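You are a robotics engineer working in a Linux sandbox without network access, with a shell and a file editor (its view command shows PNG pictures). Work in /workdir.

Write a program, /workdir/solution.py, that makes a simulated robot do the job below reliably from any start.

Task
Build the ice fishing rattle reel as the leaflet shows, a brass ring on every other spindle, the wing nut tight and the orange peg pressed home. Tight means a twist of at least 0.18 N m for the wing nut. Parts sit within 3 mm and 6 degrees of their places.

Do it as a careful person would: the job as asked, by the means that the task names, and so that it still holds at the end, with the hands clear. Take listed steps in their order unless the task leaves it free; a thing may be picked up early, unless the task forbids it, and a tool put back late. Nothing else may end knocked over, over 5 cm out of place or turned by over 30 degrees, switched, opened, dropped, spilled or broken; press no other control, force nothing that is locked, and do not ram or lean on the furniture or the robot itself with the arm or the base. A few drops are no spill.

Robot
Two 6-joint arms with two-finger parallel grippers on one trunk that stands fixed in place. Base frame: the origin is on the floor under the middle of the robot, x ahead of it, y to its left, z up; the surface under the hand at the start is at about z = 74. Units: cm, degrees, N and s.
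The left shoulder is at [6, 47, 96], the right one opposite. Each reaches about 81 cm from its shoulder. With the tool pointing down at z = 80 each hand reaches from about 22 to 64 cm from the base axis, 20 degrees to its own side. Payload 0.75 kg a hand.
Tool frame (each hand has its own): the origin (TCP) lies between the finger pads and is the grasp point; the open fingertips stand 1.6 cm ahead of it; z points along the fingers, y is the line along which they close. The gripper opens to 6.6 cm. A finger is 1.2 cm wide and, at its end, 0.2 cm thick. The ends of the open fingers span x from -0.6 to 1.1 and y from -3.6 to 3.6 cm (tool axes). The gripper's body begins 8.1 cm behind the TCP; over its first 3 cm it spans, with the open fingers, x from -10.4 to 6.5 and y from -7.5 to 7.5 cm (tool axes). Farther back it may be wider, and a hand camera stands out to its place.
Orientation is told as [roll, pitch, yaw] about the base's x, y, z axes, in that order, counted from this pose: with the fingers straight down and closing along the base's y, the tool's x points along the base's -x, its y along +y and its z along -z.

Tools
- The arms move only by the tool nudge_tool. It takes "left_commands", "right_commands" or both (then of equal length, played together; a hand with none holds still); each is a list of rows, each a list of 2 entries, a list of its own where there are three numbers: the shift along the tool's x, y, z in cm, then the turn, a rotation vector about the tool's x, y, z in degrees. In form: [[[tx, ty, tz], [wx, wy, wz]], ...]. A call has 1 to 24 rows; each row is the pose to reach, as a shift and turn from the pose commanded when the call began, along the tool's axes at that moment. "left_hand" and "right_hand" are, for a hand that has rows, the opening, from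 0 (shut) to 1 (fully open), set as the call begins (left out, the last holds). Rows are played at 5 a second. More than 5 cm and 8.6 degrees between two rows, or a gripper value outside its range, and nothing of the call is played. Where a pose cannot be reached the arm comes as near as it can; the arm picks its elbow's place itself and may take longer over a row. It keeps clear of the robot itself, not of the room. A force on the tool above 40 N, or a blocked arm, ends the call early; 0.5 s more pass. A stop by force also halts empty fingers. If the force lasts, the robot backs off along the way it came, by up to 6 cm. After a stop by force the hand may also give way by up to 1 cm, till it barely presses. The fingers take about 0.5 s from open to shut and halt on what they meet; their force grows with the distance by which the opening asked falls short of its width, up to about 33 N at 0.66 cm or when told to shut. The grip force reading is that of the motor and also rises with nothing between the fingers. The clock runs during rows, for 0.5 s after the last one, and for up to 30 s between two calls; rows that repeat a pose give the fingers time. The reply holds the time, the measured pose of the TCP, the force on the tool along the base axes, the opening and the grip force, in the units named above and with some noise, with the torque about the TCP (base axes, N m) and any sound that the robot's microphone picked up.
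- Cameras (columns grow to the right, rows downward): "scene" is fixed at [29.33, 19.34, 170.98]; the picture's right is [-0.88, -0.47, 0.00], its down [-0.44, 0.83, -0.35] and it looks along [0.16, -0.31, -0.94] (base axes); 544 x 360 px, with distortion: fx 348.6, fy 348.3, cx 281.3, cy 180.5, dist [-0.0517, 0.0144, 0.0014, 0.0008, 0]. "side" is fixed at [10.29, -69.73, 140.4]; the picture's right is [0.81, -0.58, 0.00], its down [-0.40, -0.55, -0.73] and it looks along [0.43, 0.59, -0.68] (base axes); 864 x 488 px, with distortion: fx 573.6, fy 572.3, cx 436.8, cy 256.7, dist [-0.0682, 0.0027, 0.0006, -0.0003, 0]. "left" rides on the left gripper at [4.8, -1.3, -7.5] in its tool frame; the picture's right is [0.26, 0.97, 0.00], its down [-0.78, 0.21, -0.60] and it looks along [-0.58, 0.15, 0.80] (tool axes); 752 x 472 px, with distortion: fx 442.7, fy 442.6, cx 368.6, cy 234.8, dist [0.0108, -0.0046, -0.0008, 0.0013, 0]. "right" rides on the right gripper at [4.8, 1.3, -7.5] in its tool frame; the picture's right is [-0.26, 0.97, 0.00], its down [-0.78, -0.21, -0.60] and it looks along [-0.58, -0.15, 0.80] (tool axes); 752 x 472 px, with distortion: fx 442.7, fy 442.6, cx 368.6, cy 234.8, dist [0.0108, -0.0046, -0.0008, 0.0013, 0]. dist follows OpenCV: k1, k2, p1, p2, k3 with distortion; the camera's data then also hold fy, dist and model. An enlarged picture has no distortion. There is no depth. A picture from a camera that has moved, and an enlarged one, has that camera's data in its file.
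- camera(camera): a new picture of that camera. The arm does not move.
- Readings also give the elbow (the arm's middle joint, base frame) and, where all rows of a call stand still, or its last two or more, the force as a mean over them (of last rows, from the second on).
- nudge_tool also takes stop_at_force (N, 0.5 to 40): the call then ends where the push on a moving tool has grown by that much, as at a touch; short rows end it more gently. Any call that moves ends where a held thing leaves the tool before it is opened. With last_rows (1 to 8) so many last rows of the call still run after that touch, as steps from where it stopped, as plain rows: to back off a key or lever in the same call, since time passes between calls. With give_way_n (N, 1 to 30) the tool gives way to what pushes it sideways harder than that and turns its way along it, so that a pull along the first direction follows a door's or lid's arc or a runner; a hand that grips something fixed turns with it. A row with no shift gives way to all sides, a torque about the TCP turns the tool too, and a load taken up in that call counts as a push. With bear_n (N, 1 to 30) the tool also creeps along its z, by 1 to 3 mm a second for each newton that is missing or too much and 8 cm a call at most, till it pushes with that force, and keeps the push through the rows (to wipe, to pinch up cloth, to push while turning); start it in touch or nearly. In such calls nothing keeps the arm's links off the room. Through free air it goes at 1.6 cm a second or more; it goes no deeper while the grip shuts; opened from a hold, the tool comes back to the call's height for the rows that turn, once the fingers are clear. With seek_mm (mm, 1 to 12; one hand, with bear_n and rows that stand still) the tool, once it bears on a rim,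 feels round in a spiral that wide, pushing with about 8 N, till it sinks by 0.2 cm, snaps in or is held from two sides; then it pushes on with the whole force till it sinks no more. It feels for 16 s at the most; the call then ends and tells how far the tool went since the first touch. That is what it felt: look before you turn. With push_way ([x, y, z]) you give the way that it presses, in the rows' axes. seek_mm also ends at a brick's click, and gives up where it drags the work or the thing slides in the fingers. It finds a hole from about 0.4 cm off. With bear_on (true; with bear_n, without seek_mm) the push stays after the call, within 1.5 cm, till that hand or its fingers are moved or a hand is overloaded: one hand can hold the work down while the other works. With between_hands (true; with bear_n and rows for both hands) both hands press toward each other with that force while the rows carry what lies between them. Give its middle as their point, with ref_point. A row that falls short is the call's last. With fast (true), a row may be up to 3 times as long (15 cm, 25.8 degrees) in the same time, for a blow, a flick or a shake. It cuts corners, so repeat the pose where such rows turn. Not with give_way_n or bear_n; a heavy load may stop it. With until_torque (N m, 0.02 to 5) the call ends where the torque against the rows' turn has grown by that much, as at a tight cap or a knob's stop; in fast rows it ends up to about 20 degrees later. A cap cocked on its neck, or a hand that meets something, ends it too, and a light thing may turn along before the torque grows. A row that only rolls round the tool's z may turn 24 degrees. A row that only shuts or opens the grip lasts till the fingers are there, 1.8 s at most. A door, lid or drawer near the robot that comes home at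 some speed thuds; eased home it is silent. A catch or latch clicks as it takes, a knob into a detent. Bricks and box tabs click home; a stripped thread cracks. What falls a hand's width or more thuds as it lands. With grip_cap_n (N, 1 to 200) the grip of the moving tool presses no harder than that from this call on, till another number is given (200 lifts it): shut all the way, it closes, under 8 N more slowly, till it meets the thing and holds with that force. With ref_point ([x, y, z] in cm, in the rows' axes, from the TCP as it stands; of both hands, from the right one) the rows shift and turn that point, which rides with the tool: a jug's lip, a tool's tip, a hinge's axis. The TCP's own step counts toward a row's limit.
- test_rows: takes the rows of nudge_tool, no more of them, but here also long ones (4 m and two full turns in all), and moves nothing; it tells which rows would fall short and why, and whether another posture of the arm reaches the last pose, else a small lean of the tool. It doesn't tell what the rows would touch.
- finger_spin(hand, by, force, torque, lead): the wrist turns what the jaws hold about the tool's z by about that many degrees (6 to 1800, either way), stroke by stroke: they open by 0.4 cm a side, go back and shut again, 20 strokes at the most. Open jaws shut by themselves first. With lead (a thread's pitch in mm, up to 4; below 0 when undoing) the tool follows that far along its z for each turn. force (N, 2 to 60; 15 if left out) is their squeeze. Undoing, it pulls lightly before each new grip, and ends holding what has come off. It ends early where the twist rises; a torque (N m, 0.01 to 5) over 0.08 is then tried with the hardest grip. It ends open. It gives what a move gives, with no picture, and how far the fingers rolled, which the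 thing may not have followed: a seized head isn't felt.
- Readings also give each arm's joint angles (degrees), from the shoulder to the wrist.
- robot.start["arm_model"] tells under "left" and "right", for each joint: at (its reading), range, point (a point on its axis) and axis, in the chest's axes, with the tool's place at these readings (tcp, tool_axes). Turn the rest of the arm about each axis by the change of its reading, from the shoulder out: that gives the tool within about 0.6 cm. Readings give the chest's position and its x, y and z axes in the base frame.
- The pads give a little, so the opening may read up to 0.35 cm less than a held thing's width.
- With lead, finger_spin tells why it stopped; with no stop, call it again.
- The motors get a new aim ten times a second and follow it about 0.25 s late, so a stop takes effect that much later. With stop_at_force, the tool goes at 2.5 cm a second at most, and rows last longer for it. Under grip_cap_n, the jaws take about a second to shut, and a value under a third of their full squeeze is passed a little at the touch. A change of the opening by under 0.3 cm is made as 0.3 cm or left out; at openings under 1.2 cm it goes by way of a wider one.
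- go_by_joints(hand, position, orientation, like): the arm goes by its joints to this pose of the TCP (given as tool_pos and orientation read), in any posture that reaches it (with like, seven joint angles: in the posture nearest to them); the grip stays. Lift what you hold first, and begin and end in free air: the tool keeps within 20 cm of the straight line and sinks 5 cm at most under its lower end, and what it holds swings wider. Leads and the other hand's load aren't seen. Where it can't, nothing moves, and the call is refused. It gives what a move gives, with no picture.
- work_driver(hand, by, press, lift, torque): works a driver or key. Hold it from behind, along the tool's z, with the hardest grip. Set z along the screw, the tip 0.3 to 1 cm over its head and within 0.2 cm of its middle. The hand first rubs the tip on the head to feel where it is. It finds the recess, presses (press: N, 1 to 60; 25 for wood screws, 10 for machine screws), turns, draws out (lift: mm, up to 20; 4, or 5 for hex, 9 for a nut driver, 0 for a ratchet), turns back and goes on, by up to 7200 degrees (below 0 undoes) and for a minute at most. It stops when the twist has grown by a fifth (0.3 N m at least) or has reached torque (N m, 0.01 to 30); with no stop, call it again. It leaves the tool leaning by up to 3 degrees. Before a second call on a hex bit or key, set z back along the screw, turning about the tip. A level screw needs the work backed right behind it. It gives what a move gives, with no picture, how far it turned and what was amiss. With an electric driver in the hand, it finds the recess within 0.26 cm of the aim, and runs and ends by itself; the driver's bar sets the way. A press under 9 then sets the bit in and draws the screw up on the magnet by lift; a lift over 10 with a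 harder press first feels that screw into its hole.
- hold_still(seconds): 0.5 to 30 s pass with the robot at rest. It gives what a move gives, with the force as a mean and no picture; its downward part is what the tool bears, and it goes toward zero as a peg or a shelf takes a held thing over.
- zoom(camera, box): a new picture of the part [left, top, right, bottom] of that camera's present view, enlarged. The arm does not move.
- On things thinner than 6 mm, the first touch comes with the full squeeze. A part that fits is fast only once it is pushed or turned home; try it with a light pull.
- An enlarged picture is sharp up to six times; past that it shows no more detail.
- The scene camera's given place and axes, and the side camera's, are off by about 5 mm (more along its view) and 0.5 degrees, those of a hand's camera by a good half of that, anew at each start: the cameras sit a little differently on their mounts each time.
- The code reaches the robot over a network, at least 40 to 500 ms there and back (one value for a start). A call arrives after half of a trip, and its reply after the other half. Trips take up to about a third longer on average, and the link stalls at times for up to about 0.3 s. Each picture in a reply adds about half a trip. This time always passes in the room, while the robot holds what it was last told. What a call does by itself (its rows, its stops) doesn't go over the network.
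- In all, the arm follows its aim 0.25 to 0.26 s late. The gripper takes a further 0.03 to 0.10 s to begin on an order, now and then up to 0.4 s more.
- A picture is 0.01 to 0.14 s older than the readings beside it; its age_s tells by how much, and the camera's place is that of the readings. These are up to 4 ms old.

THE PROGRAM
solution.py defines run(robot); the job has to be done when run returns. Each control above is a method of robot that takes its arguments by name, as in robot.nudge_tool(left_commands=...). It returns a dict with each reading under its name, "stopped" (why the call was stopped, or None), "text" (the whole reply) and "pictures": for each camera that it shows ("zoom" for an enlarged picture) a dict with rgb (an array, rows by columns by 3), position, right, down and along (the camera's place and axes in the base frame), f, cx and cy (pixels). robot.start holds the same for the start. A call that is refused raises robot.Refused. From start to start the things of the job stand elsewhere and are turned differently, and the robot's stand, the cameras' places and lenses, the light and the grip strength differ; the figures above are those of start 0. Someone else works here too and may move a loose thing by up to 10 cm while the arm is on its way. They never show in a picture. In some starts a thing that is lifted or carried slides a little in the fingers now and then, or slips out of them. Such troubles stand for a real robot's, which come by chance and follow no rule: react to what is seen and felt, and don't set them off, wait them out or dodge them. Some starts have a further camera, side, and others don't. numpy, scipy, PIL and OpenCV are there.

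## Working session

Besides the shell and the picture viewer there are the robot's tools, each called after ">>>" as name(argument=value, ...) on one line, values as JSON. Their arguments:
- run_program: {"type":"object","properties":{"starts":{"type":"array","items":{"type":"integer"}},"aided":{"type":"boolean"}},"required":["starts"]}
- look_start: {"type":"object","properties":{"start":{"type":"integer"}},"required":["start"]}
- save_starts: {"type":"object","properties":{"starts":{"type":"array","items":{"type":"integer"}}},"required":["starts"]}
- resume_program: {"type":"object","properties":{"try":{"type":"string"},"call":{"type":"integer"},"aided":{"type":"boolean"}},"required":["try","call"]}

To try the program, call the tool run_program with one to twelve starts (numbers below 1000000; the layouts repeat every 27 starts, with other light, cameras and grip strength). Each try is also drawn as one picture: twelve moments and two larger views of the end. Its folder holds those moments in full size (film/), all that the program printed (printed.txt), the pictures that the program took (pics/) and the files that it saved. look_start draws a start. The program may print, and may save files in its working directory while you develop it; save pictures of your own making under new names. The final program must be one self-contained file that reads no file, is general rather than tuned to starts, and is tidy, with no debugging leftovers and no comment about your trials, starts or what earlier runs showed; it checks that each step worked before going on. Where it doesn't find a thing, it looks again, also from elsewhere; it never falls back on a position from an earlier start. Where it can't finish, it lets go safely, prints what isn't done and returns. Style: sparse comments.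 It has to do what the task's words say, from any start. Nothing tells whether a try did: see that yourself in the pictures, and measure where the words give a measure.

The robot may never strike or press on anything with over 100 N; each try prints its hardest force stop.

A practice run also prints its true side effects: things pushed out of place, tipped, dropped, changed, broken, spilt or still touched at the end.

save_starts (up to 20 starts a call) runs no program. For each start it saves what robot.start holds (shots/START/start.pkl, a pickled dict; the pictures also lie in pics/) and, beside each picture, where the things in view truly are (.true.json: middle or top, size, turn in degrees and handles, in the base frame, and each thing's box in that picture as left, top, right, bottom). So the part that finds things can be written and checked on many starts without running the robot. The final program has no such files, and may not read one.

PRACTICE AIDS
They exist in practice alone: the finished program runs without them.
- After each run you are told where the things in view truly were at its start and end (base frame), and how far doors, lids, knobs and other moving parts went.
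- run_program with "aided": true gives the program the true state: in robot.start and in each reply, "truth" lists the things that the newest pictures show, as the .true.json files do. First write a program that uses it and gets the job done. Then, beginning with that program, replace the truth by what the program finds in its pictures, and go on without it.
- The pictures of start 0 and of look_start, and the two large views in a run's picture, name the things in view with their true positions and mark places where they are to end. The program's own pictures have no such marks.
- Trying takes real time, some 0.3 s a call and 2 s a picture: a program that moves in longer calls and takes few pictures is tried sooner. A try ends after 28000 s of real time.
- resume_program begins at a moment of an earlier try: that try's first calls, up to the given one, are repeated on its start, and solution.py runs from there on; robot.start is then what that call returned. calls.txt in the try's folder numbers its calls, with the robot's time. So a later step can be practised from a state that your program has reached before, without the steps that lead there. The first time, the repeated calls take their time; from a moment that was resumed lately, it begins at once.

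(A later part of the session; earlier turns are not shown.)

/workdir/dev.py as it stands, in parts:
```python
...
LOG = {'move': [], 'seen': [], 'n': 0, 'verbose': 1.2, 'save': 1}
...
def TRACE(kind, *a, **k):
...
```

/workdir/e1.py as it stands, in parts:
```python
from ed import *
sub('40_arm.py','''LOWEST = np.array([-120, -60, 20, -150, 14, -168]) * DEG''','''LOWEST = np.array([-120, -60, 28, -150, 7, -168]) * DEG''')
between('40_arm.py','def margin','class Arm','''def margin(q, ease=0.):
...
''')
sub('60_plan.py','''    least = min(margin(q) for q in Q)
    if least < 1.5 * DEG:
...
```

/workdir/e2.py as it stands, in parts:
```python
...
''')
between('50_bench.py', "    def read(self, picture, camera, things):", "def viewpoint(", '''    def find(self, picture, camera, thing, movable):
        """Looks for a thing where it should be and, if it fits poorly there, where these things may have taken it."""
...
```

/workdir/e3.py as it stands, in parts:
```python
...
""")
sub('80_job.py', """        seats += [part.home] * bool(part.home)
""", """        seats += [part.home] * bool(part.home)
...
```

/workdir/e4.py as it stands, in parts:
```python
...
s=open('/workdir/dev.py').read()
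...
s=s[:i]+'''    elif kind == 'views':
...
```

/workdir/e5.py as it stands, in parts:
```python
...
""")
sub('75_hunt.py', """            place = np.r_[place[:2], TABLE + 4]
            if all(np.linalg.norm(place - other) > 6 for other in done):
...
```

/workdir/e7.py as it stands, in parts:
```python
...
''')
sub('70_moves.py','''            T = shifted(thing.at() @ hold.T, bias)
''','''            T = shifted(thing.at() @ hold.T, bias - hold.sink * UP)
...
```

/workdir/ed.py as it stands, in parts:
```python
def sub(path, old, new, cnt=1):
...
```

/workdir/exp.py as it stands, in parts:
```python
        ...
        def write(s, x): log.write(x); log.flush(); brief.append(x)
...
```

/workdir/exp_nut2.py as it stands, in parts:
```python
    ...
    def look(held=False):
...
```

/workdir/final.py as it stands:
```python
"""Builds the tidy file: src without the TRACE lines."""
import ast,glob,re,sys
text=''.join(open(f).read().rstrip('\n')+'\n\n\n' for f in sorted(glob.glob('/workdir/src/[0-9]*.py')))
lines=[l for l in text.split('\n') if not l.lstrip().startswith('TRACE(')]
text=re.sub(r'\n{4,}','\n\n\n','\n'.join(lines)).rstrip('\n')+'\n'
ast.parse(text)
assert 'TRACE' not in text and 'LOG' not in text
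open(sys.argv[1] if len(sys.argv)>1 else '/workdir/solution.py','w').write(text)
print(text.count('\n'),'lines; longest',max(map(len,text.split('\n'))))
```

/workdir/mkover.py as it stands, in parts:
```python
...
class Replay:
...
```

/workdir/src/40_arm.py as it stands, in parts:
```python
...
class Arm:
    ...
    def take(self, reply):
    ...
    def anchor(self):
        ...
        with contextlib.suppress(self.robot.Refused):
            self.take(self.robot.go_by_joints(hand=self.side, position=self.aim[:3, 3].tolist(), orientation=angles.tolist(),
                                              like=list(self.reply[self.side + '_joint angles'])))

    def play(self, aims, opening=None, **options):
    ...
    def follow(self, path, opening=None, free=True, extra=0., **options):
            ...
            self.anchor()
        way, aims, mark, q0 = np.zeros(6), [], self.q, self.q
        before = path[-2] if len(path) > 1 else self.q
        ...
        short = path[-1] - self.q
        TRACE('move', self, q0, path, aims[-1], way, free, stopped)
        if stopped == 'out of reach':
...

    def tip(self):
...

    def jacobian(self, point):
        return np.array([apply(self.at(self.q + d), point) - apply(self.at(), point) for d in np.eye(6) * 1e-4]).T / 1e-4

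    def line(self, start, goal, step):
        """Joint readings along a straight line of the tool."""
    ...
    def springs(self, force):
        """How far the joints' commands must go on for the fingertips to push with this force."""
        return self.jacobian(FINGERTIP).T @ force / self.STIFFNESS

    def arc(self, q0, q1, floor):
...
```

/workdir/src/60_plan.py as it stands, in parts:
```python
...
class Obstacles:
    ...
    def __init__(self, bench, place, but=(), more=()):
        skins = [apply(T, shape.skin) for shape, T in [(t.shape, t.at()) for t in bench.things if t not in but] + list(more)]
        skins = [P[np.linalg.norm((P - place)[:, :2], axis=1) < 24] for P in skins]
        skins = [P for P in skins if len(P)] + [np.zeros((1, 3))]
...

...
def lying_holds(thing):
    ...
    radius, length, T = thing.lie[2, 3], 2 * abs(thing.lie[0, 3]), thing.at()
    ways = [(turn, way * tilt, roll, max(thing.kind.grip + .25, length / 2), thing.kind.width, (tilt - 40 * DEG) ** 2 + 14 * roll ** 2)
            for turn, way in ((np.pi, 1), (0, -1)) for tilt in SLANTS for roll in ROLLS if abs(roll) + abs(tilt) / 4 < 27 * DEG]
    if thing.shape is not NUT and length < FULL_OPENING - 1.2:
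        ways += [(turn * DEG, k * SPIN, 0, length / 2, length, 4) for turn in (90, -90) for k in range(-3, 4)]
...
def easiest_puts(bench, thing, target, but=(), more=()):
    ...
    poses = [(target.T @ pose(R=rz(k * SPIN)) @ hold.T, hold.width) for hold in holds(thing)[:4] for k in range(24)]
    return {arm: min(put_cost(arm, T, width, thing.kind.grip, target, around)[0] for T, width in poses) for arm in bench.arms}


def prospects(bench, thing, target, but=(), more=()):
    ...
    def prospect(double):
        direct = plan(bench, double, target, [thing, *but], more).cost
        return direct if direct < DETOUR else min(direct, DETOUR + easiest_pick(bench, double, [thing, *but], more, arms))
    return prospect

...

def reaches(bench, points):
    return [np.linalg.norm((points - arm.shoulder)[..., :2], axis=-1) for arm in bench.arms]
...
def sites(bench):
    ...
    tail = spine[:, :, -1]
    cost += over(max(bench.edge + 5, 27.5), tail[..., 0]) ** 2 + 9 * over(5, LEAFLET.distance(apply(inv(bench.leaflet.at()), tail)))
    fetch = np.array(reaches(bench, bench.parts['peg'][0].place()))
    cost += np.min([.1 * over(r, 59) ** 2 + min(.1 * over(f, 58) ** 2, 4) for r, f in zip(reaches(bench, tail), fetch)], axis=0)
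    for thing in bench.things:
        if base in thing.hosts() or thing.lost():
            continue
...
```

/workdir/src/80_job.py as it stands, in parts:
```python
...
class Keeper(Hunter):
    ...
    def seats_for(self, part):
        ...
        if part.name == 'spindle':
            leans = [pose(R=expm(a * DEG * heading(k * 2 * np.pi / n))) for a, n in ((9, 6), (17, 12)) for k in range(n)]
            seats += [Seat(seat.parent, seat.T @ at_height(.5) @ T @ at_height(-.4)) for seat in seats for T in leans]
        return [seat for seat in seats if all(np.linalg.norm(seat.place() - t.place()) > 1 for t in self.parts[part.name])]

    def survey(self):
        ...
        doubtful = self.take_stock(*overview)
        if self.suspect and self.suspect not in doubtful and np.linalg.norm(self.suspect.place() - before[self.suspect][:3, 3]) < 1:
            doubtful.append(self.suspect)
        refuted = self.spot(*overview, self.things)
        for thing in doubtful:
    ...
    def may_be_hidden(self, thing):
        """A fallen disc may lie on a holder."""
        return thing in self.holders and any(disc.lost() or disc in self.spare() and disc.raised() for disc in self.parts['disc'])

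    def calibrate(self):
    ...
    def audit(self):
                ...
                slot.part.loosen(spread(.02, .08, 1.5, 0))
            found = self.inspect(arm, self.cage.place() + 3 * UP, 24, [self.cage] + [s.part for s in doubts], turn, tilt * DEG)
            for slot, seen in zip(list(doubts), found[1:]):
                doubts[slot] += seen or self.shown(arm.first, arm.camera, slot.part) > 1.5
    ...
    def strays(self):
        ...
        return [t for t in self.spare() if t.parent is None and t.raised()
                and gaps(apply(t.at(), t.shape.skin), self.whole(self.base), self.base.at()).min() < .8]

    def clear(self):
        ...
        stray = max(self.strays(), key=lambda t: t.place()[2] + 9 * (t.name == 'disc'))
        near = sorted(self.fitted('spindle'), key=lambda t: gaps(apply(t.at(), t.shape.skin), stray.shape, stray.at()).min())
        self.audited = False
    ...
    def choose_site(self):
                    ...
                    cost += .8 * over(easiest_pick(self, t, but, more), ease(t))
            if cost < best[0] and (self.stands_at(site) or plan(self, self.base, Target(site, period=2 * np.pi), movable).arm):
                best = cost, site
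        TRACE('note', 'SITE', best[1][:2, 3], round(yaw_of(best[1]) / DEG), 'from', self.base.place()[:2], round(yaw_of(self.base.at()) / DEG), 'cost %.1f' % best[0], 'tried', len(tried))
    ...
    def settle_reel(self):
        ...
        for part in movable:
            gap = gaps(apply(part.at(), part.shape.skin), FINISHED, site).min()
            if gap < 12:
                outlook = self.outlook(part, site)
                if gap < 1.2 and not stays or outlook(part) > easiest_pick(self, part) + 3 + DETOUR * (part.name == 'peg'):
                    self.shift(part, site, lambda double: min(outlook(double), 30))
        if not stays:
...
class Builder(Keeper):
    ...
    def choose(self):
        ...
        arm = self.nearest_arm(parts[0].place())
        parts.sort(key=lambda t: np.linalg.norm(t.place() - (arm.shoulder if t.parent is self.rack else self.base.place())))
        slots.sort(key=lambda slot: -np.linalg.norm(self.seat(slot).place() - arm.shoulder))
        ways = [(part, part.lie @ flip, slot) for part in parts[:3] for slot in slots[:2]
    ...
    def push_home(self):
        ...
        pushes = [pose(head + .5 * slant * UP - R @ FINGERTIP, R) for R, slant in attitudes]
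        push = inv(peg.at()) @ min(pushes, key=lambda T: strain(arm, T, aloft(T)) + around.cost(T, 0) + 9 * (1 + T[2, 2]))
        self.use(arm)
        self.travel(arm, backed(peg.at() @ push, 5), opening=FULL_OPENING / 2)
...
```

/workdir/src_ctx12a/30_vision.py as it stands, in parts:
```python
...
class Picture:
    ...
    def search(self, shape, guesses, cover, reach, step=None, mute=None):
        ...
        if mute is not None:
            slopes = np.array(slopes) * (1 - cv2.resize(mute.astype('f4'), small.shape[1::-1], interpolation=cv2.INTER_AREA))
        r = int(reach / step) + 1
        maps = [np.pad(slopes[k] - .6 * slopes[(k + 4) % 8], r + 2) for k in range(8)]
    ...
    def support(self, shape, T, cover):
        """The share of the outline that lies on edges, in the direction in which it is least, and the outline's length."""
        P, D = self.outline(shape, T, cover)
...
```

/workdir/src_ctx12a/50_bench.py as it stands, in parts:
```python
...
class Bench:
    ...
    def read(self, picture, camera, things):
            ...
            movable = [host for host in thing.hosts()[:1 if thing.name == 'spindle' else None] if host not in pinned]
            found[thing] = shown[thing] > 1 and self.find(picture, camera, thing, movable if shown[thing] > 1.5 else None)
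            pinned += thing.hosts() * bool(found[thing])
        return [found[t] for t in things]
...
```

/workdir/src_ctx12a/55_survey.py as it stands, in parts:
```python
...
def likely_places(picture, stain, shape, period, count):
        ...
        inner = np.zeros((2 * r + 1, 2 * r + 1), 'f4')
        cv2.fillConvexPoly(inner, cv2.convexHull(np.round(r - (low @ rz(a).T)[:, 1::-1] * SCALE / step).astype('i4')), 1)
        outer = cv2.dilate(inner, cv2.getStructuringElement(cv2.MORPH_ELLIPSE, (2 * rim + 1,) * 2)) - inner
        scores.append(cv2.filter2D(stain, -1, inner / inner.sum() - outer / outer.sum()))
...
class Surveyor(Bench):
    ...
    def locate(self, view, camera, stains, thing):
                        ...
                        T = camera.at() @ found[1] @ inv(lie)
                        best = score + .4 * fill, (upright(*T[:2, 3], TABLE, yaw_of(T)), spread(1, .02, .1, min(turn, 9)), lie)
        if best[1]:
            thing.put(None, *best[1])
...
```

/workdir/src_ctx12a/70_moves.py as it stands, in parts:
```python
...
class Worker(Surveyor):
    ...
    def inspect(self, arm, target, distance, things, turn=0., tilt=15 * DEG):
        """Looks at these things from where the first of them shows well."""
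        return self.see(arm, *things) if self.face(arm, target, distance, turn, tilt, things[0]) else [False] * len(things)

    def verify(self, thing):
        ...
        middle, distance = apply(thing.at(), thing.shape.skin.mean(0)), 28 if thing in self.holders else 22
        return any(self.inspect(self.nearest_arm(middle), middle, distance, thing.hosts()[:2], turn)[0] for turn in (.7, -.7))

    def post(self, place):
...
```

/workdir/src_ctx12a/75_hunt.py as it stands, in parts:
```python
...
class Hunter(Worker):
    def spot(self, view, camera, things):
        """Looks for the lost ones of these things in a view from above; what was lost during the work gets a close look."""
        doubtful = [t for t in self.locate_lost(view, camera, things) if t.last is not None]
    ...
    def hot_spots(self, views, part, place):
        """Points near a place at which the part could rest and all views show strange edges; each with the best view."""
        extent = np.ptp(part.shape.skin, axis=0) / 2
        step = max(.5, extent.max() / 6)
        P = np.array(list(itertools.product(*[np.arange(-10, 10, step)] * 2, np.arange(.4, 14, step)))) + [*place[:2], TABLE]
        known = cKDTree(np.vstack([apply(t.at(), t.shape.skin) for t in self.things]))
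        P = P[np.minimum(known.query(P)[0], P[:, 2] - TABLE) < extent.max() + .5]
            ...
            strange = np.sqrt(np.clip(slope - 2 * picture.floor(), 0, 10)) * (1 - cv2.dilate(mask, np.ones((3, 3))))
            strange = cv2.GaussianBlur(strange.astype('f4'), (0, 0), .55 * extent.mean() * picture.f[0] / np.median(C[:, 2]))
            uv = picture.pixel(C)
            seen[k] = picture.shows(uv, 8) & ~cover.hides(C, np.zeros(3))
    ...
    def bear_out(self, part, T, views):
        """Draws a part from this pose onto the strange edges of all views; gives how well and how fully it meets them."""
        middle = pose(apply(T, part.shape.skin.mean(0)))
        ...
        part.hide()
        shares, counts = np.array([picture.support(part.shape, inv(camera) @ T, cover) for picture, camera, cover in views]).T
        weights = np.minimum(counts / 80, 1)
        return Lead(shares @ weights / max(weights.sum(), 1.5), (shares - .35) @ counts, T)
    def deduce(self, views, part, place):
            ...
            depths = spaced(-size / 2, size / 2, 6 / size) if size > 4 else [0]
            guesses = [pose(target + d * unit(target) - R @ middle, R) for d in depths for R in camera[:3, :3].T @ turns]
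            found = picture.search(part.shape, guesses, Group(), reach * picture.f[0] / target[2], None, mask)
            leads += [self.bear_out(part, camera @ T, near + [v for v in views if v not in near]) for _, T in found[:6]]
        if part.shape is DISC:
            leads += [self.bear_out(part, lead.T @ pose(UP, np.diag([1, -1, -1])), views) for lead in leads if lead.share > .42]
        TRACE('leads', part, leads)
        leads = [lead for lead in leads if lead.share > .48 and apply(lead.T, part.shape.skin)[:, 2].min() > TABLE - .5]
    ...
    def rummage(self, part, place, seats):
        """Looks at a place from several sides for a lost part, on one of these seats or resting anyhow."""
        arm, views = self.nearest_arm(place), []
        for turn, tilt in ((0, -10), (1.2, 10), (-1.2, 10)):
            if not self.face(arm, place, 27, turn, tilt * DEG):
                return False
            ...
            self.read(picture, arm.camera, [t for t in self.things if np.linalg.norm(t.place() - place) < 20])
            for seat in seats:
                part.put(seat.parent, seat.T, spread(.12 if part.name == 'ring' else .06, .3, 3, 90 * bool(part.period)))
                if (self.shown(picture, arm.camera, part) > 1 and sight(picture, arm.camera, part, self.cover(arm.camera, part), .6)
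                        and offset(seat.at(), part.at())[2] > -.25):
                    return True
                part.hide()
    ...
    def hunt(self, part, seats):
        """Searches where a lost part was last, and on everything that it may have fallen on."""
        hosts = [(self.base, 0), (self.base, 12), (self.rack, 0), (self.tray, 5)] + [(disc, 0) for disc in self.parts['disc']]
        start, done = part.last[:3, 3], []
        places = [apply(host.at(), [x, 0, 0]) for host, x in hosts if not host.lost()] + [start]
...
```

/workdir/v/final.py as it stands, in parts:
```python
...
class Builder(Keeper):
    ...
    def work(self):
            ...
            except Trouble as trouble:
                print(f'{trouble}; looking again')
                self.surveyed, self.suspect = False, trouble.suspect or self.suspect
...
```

```bash
cd /workdir; cat > e8.py <<'E'
from ed import *
sub('30_vision.py',"""            slopes = np.array(slopes) * (1 - cv2.resize(mute.astype('f4'), small.shape[1::-1], interpolation=cv2.INTER_AREA))
""","""            mute = cv2.resize(mute.astype('f4'), small.shape[1::-1], interpolation=cv2.INTER_AREA)
            slopes = np.array(slopes) * (1 - mute)
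""")
sub('30_vision.py','"""The share of the outline that lies on edges, in the direction in which it is least, and the outline\'s length."""','"""The share of the outline that lies on edges, in the direction where it is least; and its length."""')
sub('40_arm.py',"""            self.take(self.robot.go_by_joints(hand=self.side, position=self.aim[:3, 3].tolist(), orientation=angles.tolist(),
                                              like=list(self.reply[self.side + '_joint angles'])))
""","""            self.take(self.robot.go_by_joints(hand=self.side, like=list(self.reply[self.side + '_joint angles']),
                                              position=self.aim[:3, 3].tolist(), orientation=angles.tolist()))
""")
sub('40_arm.py',"""    def jacobian(self, point):
        return np.array([apply(self.at(self.q + d), point) - apply(self.at(), point) for d in np.eye(6) * 1e-4]).T / 1e-4

""","")
sub('40_arm.py',"""        return self.jacobian(FINGERTIP).T @ force / self.STIFFNESS
""","""        rates = np.array([apply(self.at(self.q + d), FINGERTIP) - self.tip() for d in np.eye(6) * 1e-4]) / 1e-4
        return rates @ force / self.STIFFNESS
""")
sub('40_arm.py',"way, aims, mark, q0 = np.zeros(6), [], self.q, self.q","way, aims, mark = np.zeros(6), [], self.q\n        TRACE('from', self)")
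sub('40_arm.py',"TRACE('move', self, q0, path,","TRACE('move', self, LOG['q0'], path,")
sub('50_bench.py',"""            found[thing] = shown[thing] > 1 and self.find(picture, camera, thing, movable if shown[thing] > 1.5 else None)
""","""            movable = movable if shown[thing] > 1.5 else None
            found[thing] = shown[thing] > 1 and self.find(picture, camera, thing, movable)
""")
sub('55_survey.py',"""        cv2.fillConvexPoly(inner, cv2.convexHull(np.round(r - (low @ rz(a).T)[:, 1::-1] * SCALE / step).astype('i4')), 1)
""","""        footprint = np.round(r - (low @ rz(a).T)[:, 1::-1] * SCALE / step).astype('i4')
        cv2.fillConvexPoly(inner, cv2.convexHull(footprint), 1)
""")
sub('55_survey.py',"""                        best = score + .4 * fill, (upright(*T[:2, 3], TABLE, yaw_of(T)), spread(1, .02, .1, min(turn, 9)), lie)
""","""                        T = upright(*T[:2, 3], TABLE, yaw_of(T))
                        best = score + .4 * fill, (T, spread(1, .02, .1, min(turn, 9)), lie)
""")
sub('60_plan.py',"""        skins = [apply(T, shape.skin) for shape, T in [(t.shape, t.at()) for t in bench.things if t not in but] + list(more)]
""","""        solids = [(t.shape, t.at()) for t in bench.things if t not in but] + list(more)
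        skins = [apply(T, shape.skin) for shape, T in solids]
""")
sub('60_plan.py',"""    ways = [(turn, way * tilt, roll, max(thing.kind.grip + .25, length / 2), thing.kind.width, (tilt - 40 * DEG) ** 2 + 14 * roll ** 2)
            for turn, way in ((np.pi, 1), (0, -1)) for tilt in SLANTS for roll in ROLLS if abs(roll) + abs(tilt) / 4 < 27 * DEG]
""","""    waist = max(thing.kind.grip + .25, length / 2)
    ways = [(turn, way * tilt, roll, waist, thing.kind.width, (tilt - 40 * DEG) ** 2 + 14 * roll ** 2)
            for turn, way in ((np.pi, 1), (0, -1)) for tilt in SLANTS for roll in ROLLS
            if abs(roll) + abs(tilt) / 4 < 27 * DEG]
""")
sub('60_plan.py',"""    return {arm: min(put_cost(arm, T, width, thing.kind.grip, target, around)[0] for T, width in poses) for arm in bench.arms}
""","""    return {arm: min(put_cost(arm, T, width, thing.kind.grip, target, around)[0] for T, width in poses)
            for arm in bench.arms}
""")
sub('60_plan.py',"""        return direct if direct < DETOUR else min(direct, DETOUR + easiest_pick(bench, double, [thing, *but], more, arms))
""","""        if direct < DETOUR:
            return direct
        return min(direct, DETOUR + easiest_pick(bench, double, [thing, *but], more, arms))
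""")
sub('60_plan.py',"""    cost += over(max(bench.edge + 5, 27.5), tail[..., 0]) ** 2 + 9 * over(5, LEAFLET.distance(apply(inv(bench.leaflet.at()), tail)))
    fetch = np.array(reaches(bench, bench.parts['peg'][0].place()))
    cost += np.min([.1 * over(r, 59) ** 2 + min(.1 * over(f, 58) ** 2, 4) for r, f in zip(reaches(bench, tail), fetch)], axis=0)
""","""    cost += over(max(bench.edge + 5, 27.5), tail[..., 0]) ** 2
    cost += 9 * over(5, LEAFLET.distance(apply(inv(bench.leaflet.at()), tail)))
    errands = zip(reaches(bench, bench.parts['peg'][0].place()), reaches(bench, tail))
    cost += np.min([min(.1 * over(fetch, 58) ** 2, 4) + .1 * over(put, 59) ** 2 for fetch, put in errands], axis=0)
""")
sub('70_moves.py',"""        return self.see(arm, *things) if self.face(arm, target, distance, turn, tilt, things[0]) else [False] * len(things)
""","""        if self.face(arm, target, distance, turn, tilt, things[0]):
            return self.see(arm, *things)
        return [False] * len(things)
""")
sub('70_moves.py',"""        return any(self.inspect(self.nearest_arm(middle), middle, distance, thing.hosts()[:2], turn)[0] for turn in (.7, -.7))
""","""        arm = self.nearest_arm(middle)
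        return any(self.inspect(arm, middle, distance, thing.hosts()[:2], turn)[0] for turn in (.7, -.7))
""")
sub('75_hunt.py','"""Looks for the lost ones of these things in a view from above; what was lost during the work gets a close look."""','"""Looks for those that are lost in a view from above; what was lost during the work gets a close look."""')
sub('75_hunt.py','"""Points near a place at which the part could rest and all views show strange edges; each with the best view."""','"""Points near a place where the part could rest and all views show strange edges; each with its views."""')
sub('75_hunt.py',"""        P = np.array(list(itertools.product(*[np.arange(-10, 10, step)] * 2, np.arange(.4, 14, step)))) + [*place[:2], TABLE]
""","""        across = np.arange(-10, 10, step)
        P = np.array(list(itertools.product(across, across, np.arange(.4, 14, step)))) + [*place[:2], TABLE]
""")
sub('75_hunt.py',"""            strange = cv2.GaussianBlur(strange.astype('f4'), (0, 0), .55 * extent.mean() * picture.f[0] / np.median(C[:, 2]))
""","""            blur = .55 * extent.mean() * picture.f[0] / np.median(C[:, 2])
            strange = cv2.GaussianBlur(strange.astype('f4'), (0, 0), blur)
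""")
sub('75_hunt.py','"""Draws a part from this pose onto the strange edges of all views; gives how well and how fully it meets them."""','"""Draws a part from this pose onto the strange edges of all views; gives how well it meets them."""')
sub('75_hunt.py',"""        shares, counts = np.array([picture.support(part.shape, inv(camera) @ T, cover) for picture, camera, cover in views]).T
""","""        supports = [picture.support(part.shape, inv(camera) @ T, cover) for picture, camera, cover in views]
        shares, counts = np.array(supports).T
""")
sub('75_hunt.py',"""            guesses = [pose(target + d * unit(target) - R @ middle, R) for d in depths for R in camera[:3, :3].T @ turns]
""","""            guesses = [pose(target + d * unit(target) - R @ middle, R)
                       for d in depths for R in camera[:3, :3].T @ turns]
""")
sub('75_hunt.py',"""            leads += [self.bear_out(part, lead.T @ pose(UP, np.diag([1, -1, -1])), views) for lead in leads if lead.share > .42]
""","""            upside_down = pose(UP, np.diag([1, -1, -1]))
            leads += [self.bear_out(part, lead.T @ upside_down, views) for lead in leads if lead.share > .42]
""")
sub('75_hunt.py',"""            for seat in seats:
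                part.put(seat.parent, seat.T, spread(.12 if part.name == 'ring' else .06, .3, 3, 90 * bool(part.period)))
                if (self.shown(picture, arm.camera, part) > 1 and sight(picture, arm.camera, part, self.cover(arm.camera, part), .6)
""","""            for seat in seats:
                part.put(seat.parent, seat.T, doubt)
                if (self.shown(picture, arm.camera, part) > 1
                        and sight(picture, arm.camera, part, self.cover(arm.camera, part), .6)
""")
sub('75_hunt.py',"""        arm, views = self.nearest_arm(place), []
""","""        arm, views = self.nearest_arm(place), []
        doubt = spread(.12 if part.name == 'ring' else .06, .3, 3, 90 * bool(part.period))
""")
sub('75_hunt.py',"""        hosts = [(self.base, 0), (self.base, 12), (self.rack, 0), (self.tray, 5)] + [(disc, 0) for disc in self.parts['disc']]
""","""        hosts = [(self.base, 0), (self.base, 12), (self.rack, 0), (self.tray, 5)] + [(t, 0) for t in self.parts['disc']]
""")
sub('80_job.py',"""            leans = [pose(R=expm(a * DEG * heading(k * 2 * np.pi / n))) for a, n in ((9, 6), (17, 12)) for k in range(n)]
""","""            leans = [pose(R=expm(a * DEG * heading(k * 2 * np.pi / n)))
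                     for a, n in ((9, 6), (17, 12)) for k in range(n)]
""")
sub('80_job.py',"""        return [seat for seat in seats if all(np.linalg.norm(seat.place() - t.place()) > 1 for t in self.parts[part.name])]
""","""        taken = [t.place() for t in self.parts[part.name]]
        return [seat for seat in seats if np.linalg.norm(seat.place() - taken, axis=1).min() > 1]
""")
sub('80_job.py',"""        if self.suspect and self.suspect not in doubtful and np.linalg.norm(self.suspect.place() - before[self.suspect][:3, 3]) < 1:
            doubtful.append(self.suspect)
""","""        suspect = self.suspect
        if suspect and suspect not in doubtful and np.linalg.norm(suspect.place() - before[suspect][:3, 3]) < 1:
            doubtful.append(suspect)
""")
sub('80_job.py',"""        return thing in self.holders and any(disc.lost() or disc in self.spare() and disc.raised() for disc in self.parts['disc'])
""","""        return thing in self.holders and any(t.lost() or t in self.spare() and t.raised() for t in self.parts['disc'])
""")
sub('80_job.py',"""            found = self.inspect(arm, self.cage.place() + 3 * UP, 24, [self.cage] + [s.part for s in doubts], turn, tilt * DEG)
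""","""            things = [self.cage] + [slot.part for slot in doubts]
            found = self.inspect(arm, self.cage.place() + 3 * UP, 24, things, turn, tilt * DEG)
""")
sub('60_plan.py','''def reaches(bench, points):''','''def gap_to(thing, shape, T):
    return gaps(apply(thing.at(), thing.shape.skin), shape, T).min()


def reaches(bench, points):''')
sub('80_job.py',"key=lambda t: gaps(apply(t.at(), t.shape.skin), stray.shape, stray.at()).min())","key=lambda t: gap_to(t, stray.shape, stray.at()))")
sub('80_job.py',"and gaps(apply(t.at(), t.shape.skin), self.whole(self.base), self.base.at()).min() < .8]","and gap_to(t, self.whole(self.base), self.base.at()) < .8]")
sub('80_job.py',"gap = gaps(apply(part.at(), part.shape.skin), FINISHED, site).min()","gap = gap_to(part, FINISHED, site)")
sub('80_job.py',"""            if cost < best[0] and (self.stands_at(site) or plan(self, self.base, Target(site, period=2 * np.pi), movable).arm):
""","""            target = Target(site, period=2 * np.pi)
            if cost < best[0] and (self.stands_at(site) or plan(self, self.base, target, movable).arm):
""")
sub('80_job.py',"""                outlook = self.outlook(part, site)
                if gap < 1.2 and not stays or outlook(part) > easiest_pick(self, part) + 3 + DETOUR * (part.name == 'peg'):
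""","""                outlook, bearable = self.outlook(part, site), 3 + DETOUR * (part.name == 'peg')
                if gap < 1.2 and not stays or outlook(part) > easiest_pick(self, part) + bearable:
""")
sub('80_job.py',"""        parts.sort(key=lambda t: np.linalg.norm(t.place() - (arm.shoulder if t.parent is self.rack else self.base.place())))
""","""        axle = self.base.place()
        parts.sort(key=lambda t: np.linalg.norm(t.place() - (arm.shoulder if t.parent is self.rack else axle)))
""")
sub('80_job.py',"""        push = inv(peg.at()) @ min(pushes, key=lambda T: strain(arm, T, aloft(T)) + around.cost(T, 0) + 9 * (1 + T[2, 2]))
""","""        best = min(pushes, key=lambda T: strain(arm, T, aloft(T)) + around.cost(T, 0) + 9 * (1 + T[2, 2]))
        push = inv(peg.at()) @ best
""")
E
PYTHONPATH=/workdir python e8.py; grep -n "jacobian" *.py src/[0-9]*.py | grep -v "^solution\|^exp_\|^[a-z][0-9]" ; grep -n "def TRACE" -A75 dev.py | cut -c1-200
```

```text
10:def TRACE(kind, *a, **k):
11-    if kind == 'move':
12-        arm, q0, path, aim, way, free, stopped = a
13-        LOG['move'].append(dict(side=arm.side, t=arm.reply['t'], q0=q0, goal=path[-1], n=len(path), aim=aim, way=way, free=free, q=arm.q, trim=arm.trim.copy()))
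14-        if LOG['verbose'] > 1.5: print('   move', arm.side, arm.reply['t'], len(path), 'short', (path[-1] - arm.q) / DEG, 'miss', apply(arm.at(path[-1]), FINGERTIP) - apply(arm.at(), FINGERTIP))
15-    elif kind == 'sight':
16-        thing, pic, camera, cover, ok, found, shape = a
17-        cands = LOG.get('cands', [])
18-        share, odd, miss, parts = next((c[1:] for c in cands if found and c[0] is found[1]), (0, 0, np.zeros(6), (0, 0, 0)))
19-        T = found[1] if ok else inv(camera.at()) @ thing.at()
20-        arm = camera.parent if isinstance(camera.parent, Arm) else getattr(camera.parent, 'parent', None) if isinstance(camera, Frame) else None
21-        hand = isinstance(arm, Arm)
22-        if hand and not hasattr(pic, 'n'):
23-            LOG['n'] += 1; pic.n = LOG['n']; pic.im = pic.rgb.copy()
24-        if not ok or share < .65 or odd > 12: LOG['odd'] = True
25-        if LOG['verbose'] and thing.name != 'fingers' and sys._getframe(2).f_code.co_name != ('rummage' if not ok else '') and (not ok or share < .62 or odd > 15 or LOG['verbose'] > 1.2): print(f' 
26-        if LOG['save'] and hand:
27-            draw(pic, shape, T, pic.im, cover, (0, 255, 255) if ok else (255, 0, 0))
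28-            cv2.putText(pic.im, str(pic.n), (5, 22), 0, .7, (255, 255, 0), 2)
29-            cv2.imwrite(f'{LOG.get("dir", ".")}/see{pic.n:03d}.jpg', pic.im[..., ::-1], [cv2.IMWRITE_JPEG_QUALITY, 85])
30-        if ok and hand:
31-            LOG['seen'].append(dict(n=pic.n, side=arm.side, q=arm.q, name=thing.name, slot=thing.slots[0], T=T, info=found[2], held=thing.parent is arm, mount=arm.mount, miss=miss, share=share, odd
32-    elif kind == 'share': LOG['share'] = a
33-    elif kind == 'cand':
34-        LOG['cands'] = LOG.get('cands', [])[-12:] + [(a[2], a[4], a[5], a[6], LOG.get('share'))]
35-        if LOG['verbose'] > 2: print('     cand', a[0].name, a[4:], a[2][:3, 3])
36-    elif kind == 'planned':
37-        t, p = a
38-        LOG['plan'] = f'{t.name} ({t.place()[0]:.0f},{t.place()[1]:.0f}) ' + (f'{p.arm.side[0]} tilt {np.arccos(-p.hold.T[2, 2]) / DEG * np.sign(-p.hold.T[2, 0] or 1):.0f} w {p.hold.width:.1f}+{p.h
39-        if LOG['verbose'] > 1.3: print('PLAN', LOG['plan'])
40-    elif kind == 'check':
41-        if LOG['save']:
42-            b = a[0]; n = b.robot.n
43-            open(f'ck_{n}.pkl', 'wb').write(freeze((n, LOG['n'], b)))
44-            print(f'== call {n} t {LOG.get("t", 0):.0f} pic {LOG["n"]}', a[1].__name__, *[s.name for s in b.open_slots()[:a[1].__name__ == 'mount']])
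45-    elif kind == 'crash':
46-        import traceback
47-        if not isinstance(a[0], Trouble): print('CRASH', traceback.format_exc()[-900:])
48-    elif kind == 'views':
49-        b = a[0]; LOG['leads'] = []
50-        if LOG['save']:
51-            firsts = [m.first for m in b.arms]
52-            for m in b.arms: m.first = None
53-            open(f'views{LOG["n"] + 1:03d}.pkl', 'wb').write(freeze(a))
54-            for m, f in zip(b.arms, firsts): m.first = f
55-    elif kind == 'leads':
56-        LOG['leads'] = [(l.share, l.T) for l in a[1]]
57-        if LOG['verbose'] > 1.2:
58-            for l in a[1]: print('      lead %.2f %.0f' % l[:2], apply(l.T, a[0].shape.skin.mean(0)), round(lean(l.T) / DEG))
59-    elif kind == 'deduced':
60-        views, part = a; found = sorted(LOG.pop('leads', []), key=lambda l: -l[0])
61-        mid = lambda T: apply(T, part.shape.skin.mean(0))
62-        found = found[:1] + [l for l in found if np.linalg.norm(mid(l[1]) - mid(found[0][1])) > 1.5][:1]
63-        LOG['n'] += 1
64-        print(f'  [{LOG["n"]}]', 'nothing' if part.lost() else 'FOUND' + ' lying' * bool(part.lying()) + ' lean %.0f' % (lean(part.at() @ inv(part.lie)) / DEG), part.name, *[f'{s:.2f} {mid(T)} {lea
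65-        if LOG['save']:
66-            ims = []
67-            for pic, camera, cover, mask in views:
68-                im = pic.rgb.copy(); im[mask > 0] = im[mask > 0] * .75
69-                for (s, T), col in list(zip(found, [(255, 0, 0) if part.lost() else (0, 255, 0), (255, 0, 255)]))[::-1]: draw(pic, part.shape, inv(camera) @ T, im, cover, col)
70-                ims.append(im)
71-            im = np.hstack(ims); cv2.putText(im, str(LOG['n']), (5, 22), 0, .7, (255, 255, 0), 2)
72-            cv2.imwrite(f'{LOG.get("dir", ".")}/hunt{LOG["n"]:03d}.jpg', im[..., ::-1], [cv2.IMWRITE_JPEG_QUALITY, 85])
73-    elif kind == 'keep': LOG['kept'] = LOG['plan']
74-    elif kind == 'kept': LOG['plan'] = LOG.pop('kept', None)
75-    elif kind == 'reply':
76-        r = a[0].reply; heard = [l.strip() for l in r['text'].split('\n') if 'heard' in l or 'short' in l]
77-        LOG['t'] = r['t']
78-        if heard or (r['stopped'] and 'torque grew' not in r['stopped']): print('   t', r['t'], *heard, (r['stopped'] or '')[:110])
79-    elif kind == 'stock':
80-        LOG['stock'] = LOG.get('stock', 0) + 1
81-        if LOG['save']:
82-            draw_all(*a[:3], f'over{LOG["stock"]}.jpg'); v = a[1]
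83-            pickle.dump(dict(png=cv2.imencode('.png', v.rgb)[1], T=v.T, f=v.f, centre=v.centre), open(f'over{LOG["stock"]}.pkl', 'wb'))
84-        print('STOCK lost:', [t.name for t in a[0].things if t.lost()], 'located', [(t.name, t.place()) for t in a[3]])
85-    elif kind == 'note' and LOG['verbose'] >= k.get('level', 0):
```

```bash
cd /workdir; python - <<'E'
s=open('dev.py').read()
s=s.replace("    if kind == 'move':\n        arm, q0","    if kind == 'from': LOG['q0'] = a[0].q\n    elif kind == 'move':\n        arm, q0")
open('dev.py','w').write(s)
E
cp exp_full.py exp.py; ./mk.sh; python final.py v/final.py; python lint.py v/final.py; cat runs/05[4-9]*/log.txt runs/06[0-58]*/log.txt | grep "looking again" | sed 's/; looking again//' | sort | uniq -c | sort -n -r; ls -d runs/05[4-9]* runs/06[0-58]* | wc -l
```

```text
ok
2471 lines; longest 120
unused global run
unused local hides 232 {'eye'}
unused local edges 235 {'eye'}
unused local hides 1785 {'eye'}
[]
      9 there is no way to put the wing nut on
      3 the ring slipped out of the fingers
      3 the reel arm is not where it was
      2 the wing nut did not come tight
      2 the reel arm is not where it was put
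      2 the peg slipped out of the fingers
      2 the disc slipped out of the fingers
      1 the wing nut did not take the thread
      1 the spacer slipped out of the fingers
      1 the spacer is not where it was
      1 the sleeve is not where it was
      1 the ring is not where it was
      1 the fingers did not close on the wing nut
      1 the fingers did not close on the ring
      1 the fingers did not close on the disc
      1 the disc does not go onto the spindles
46
```

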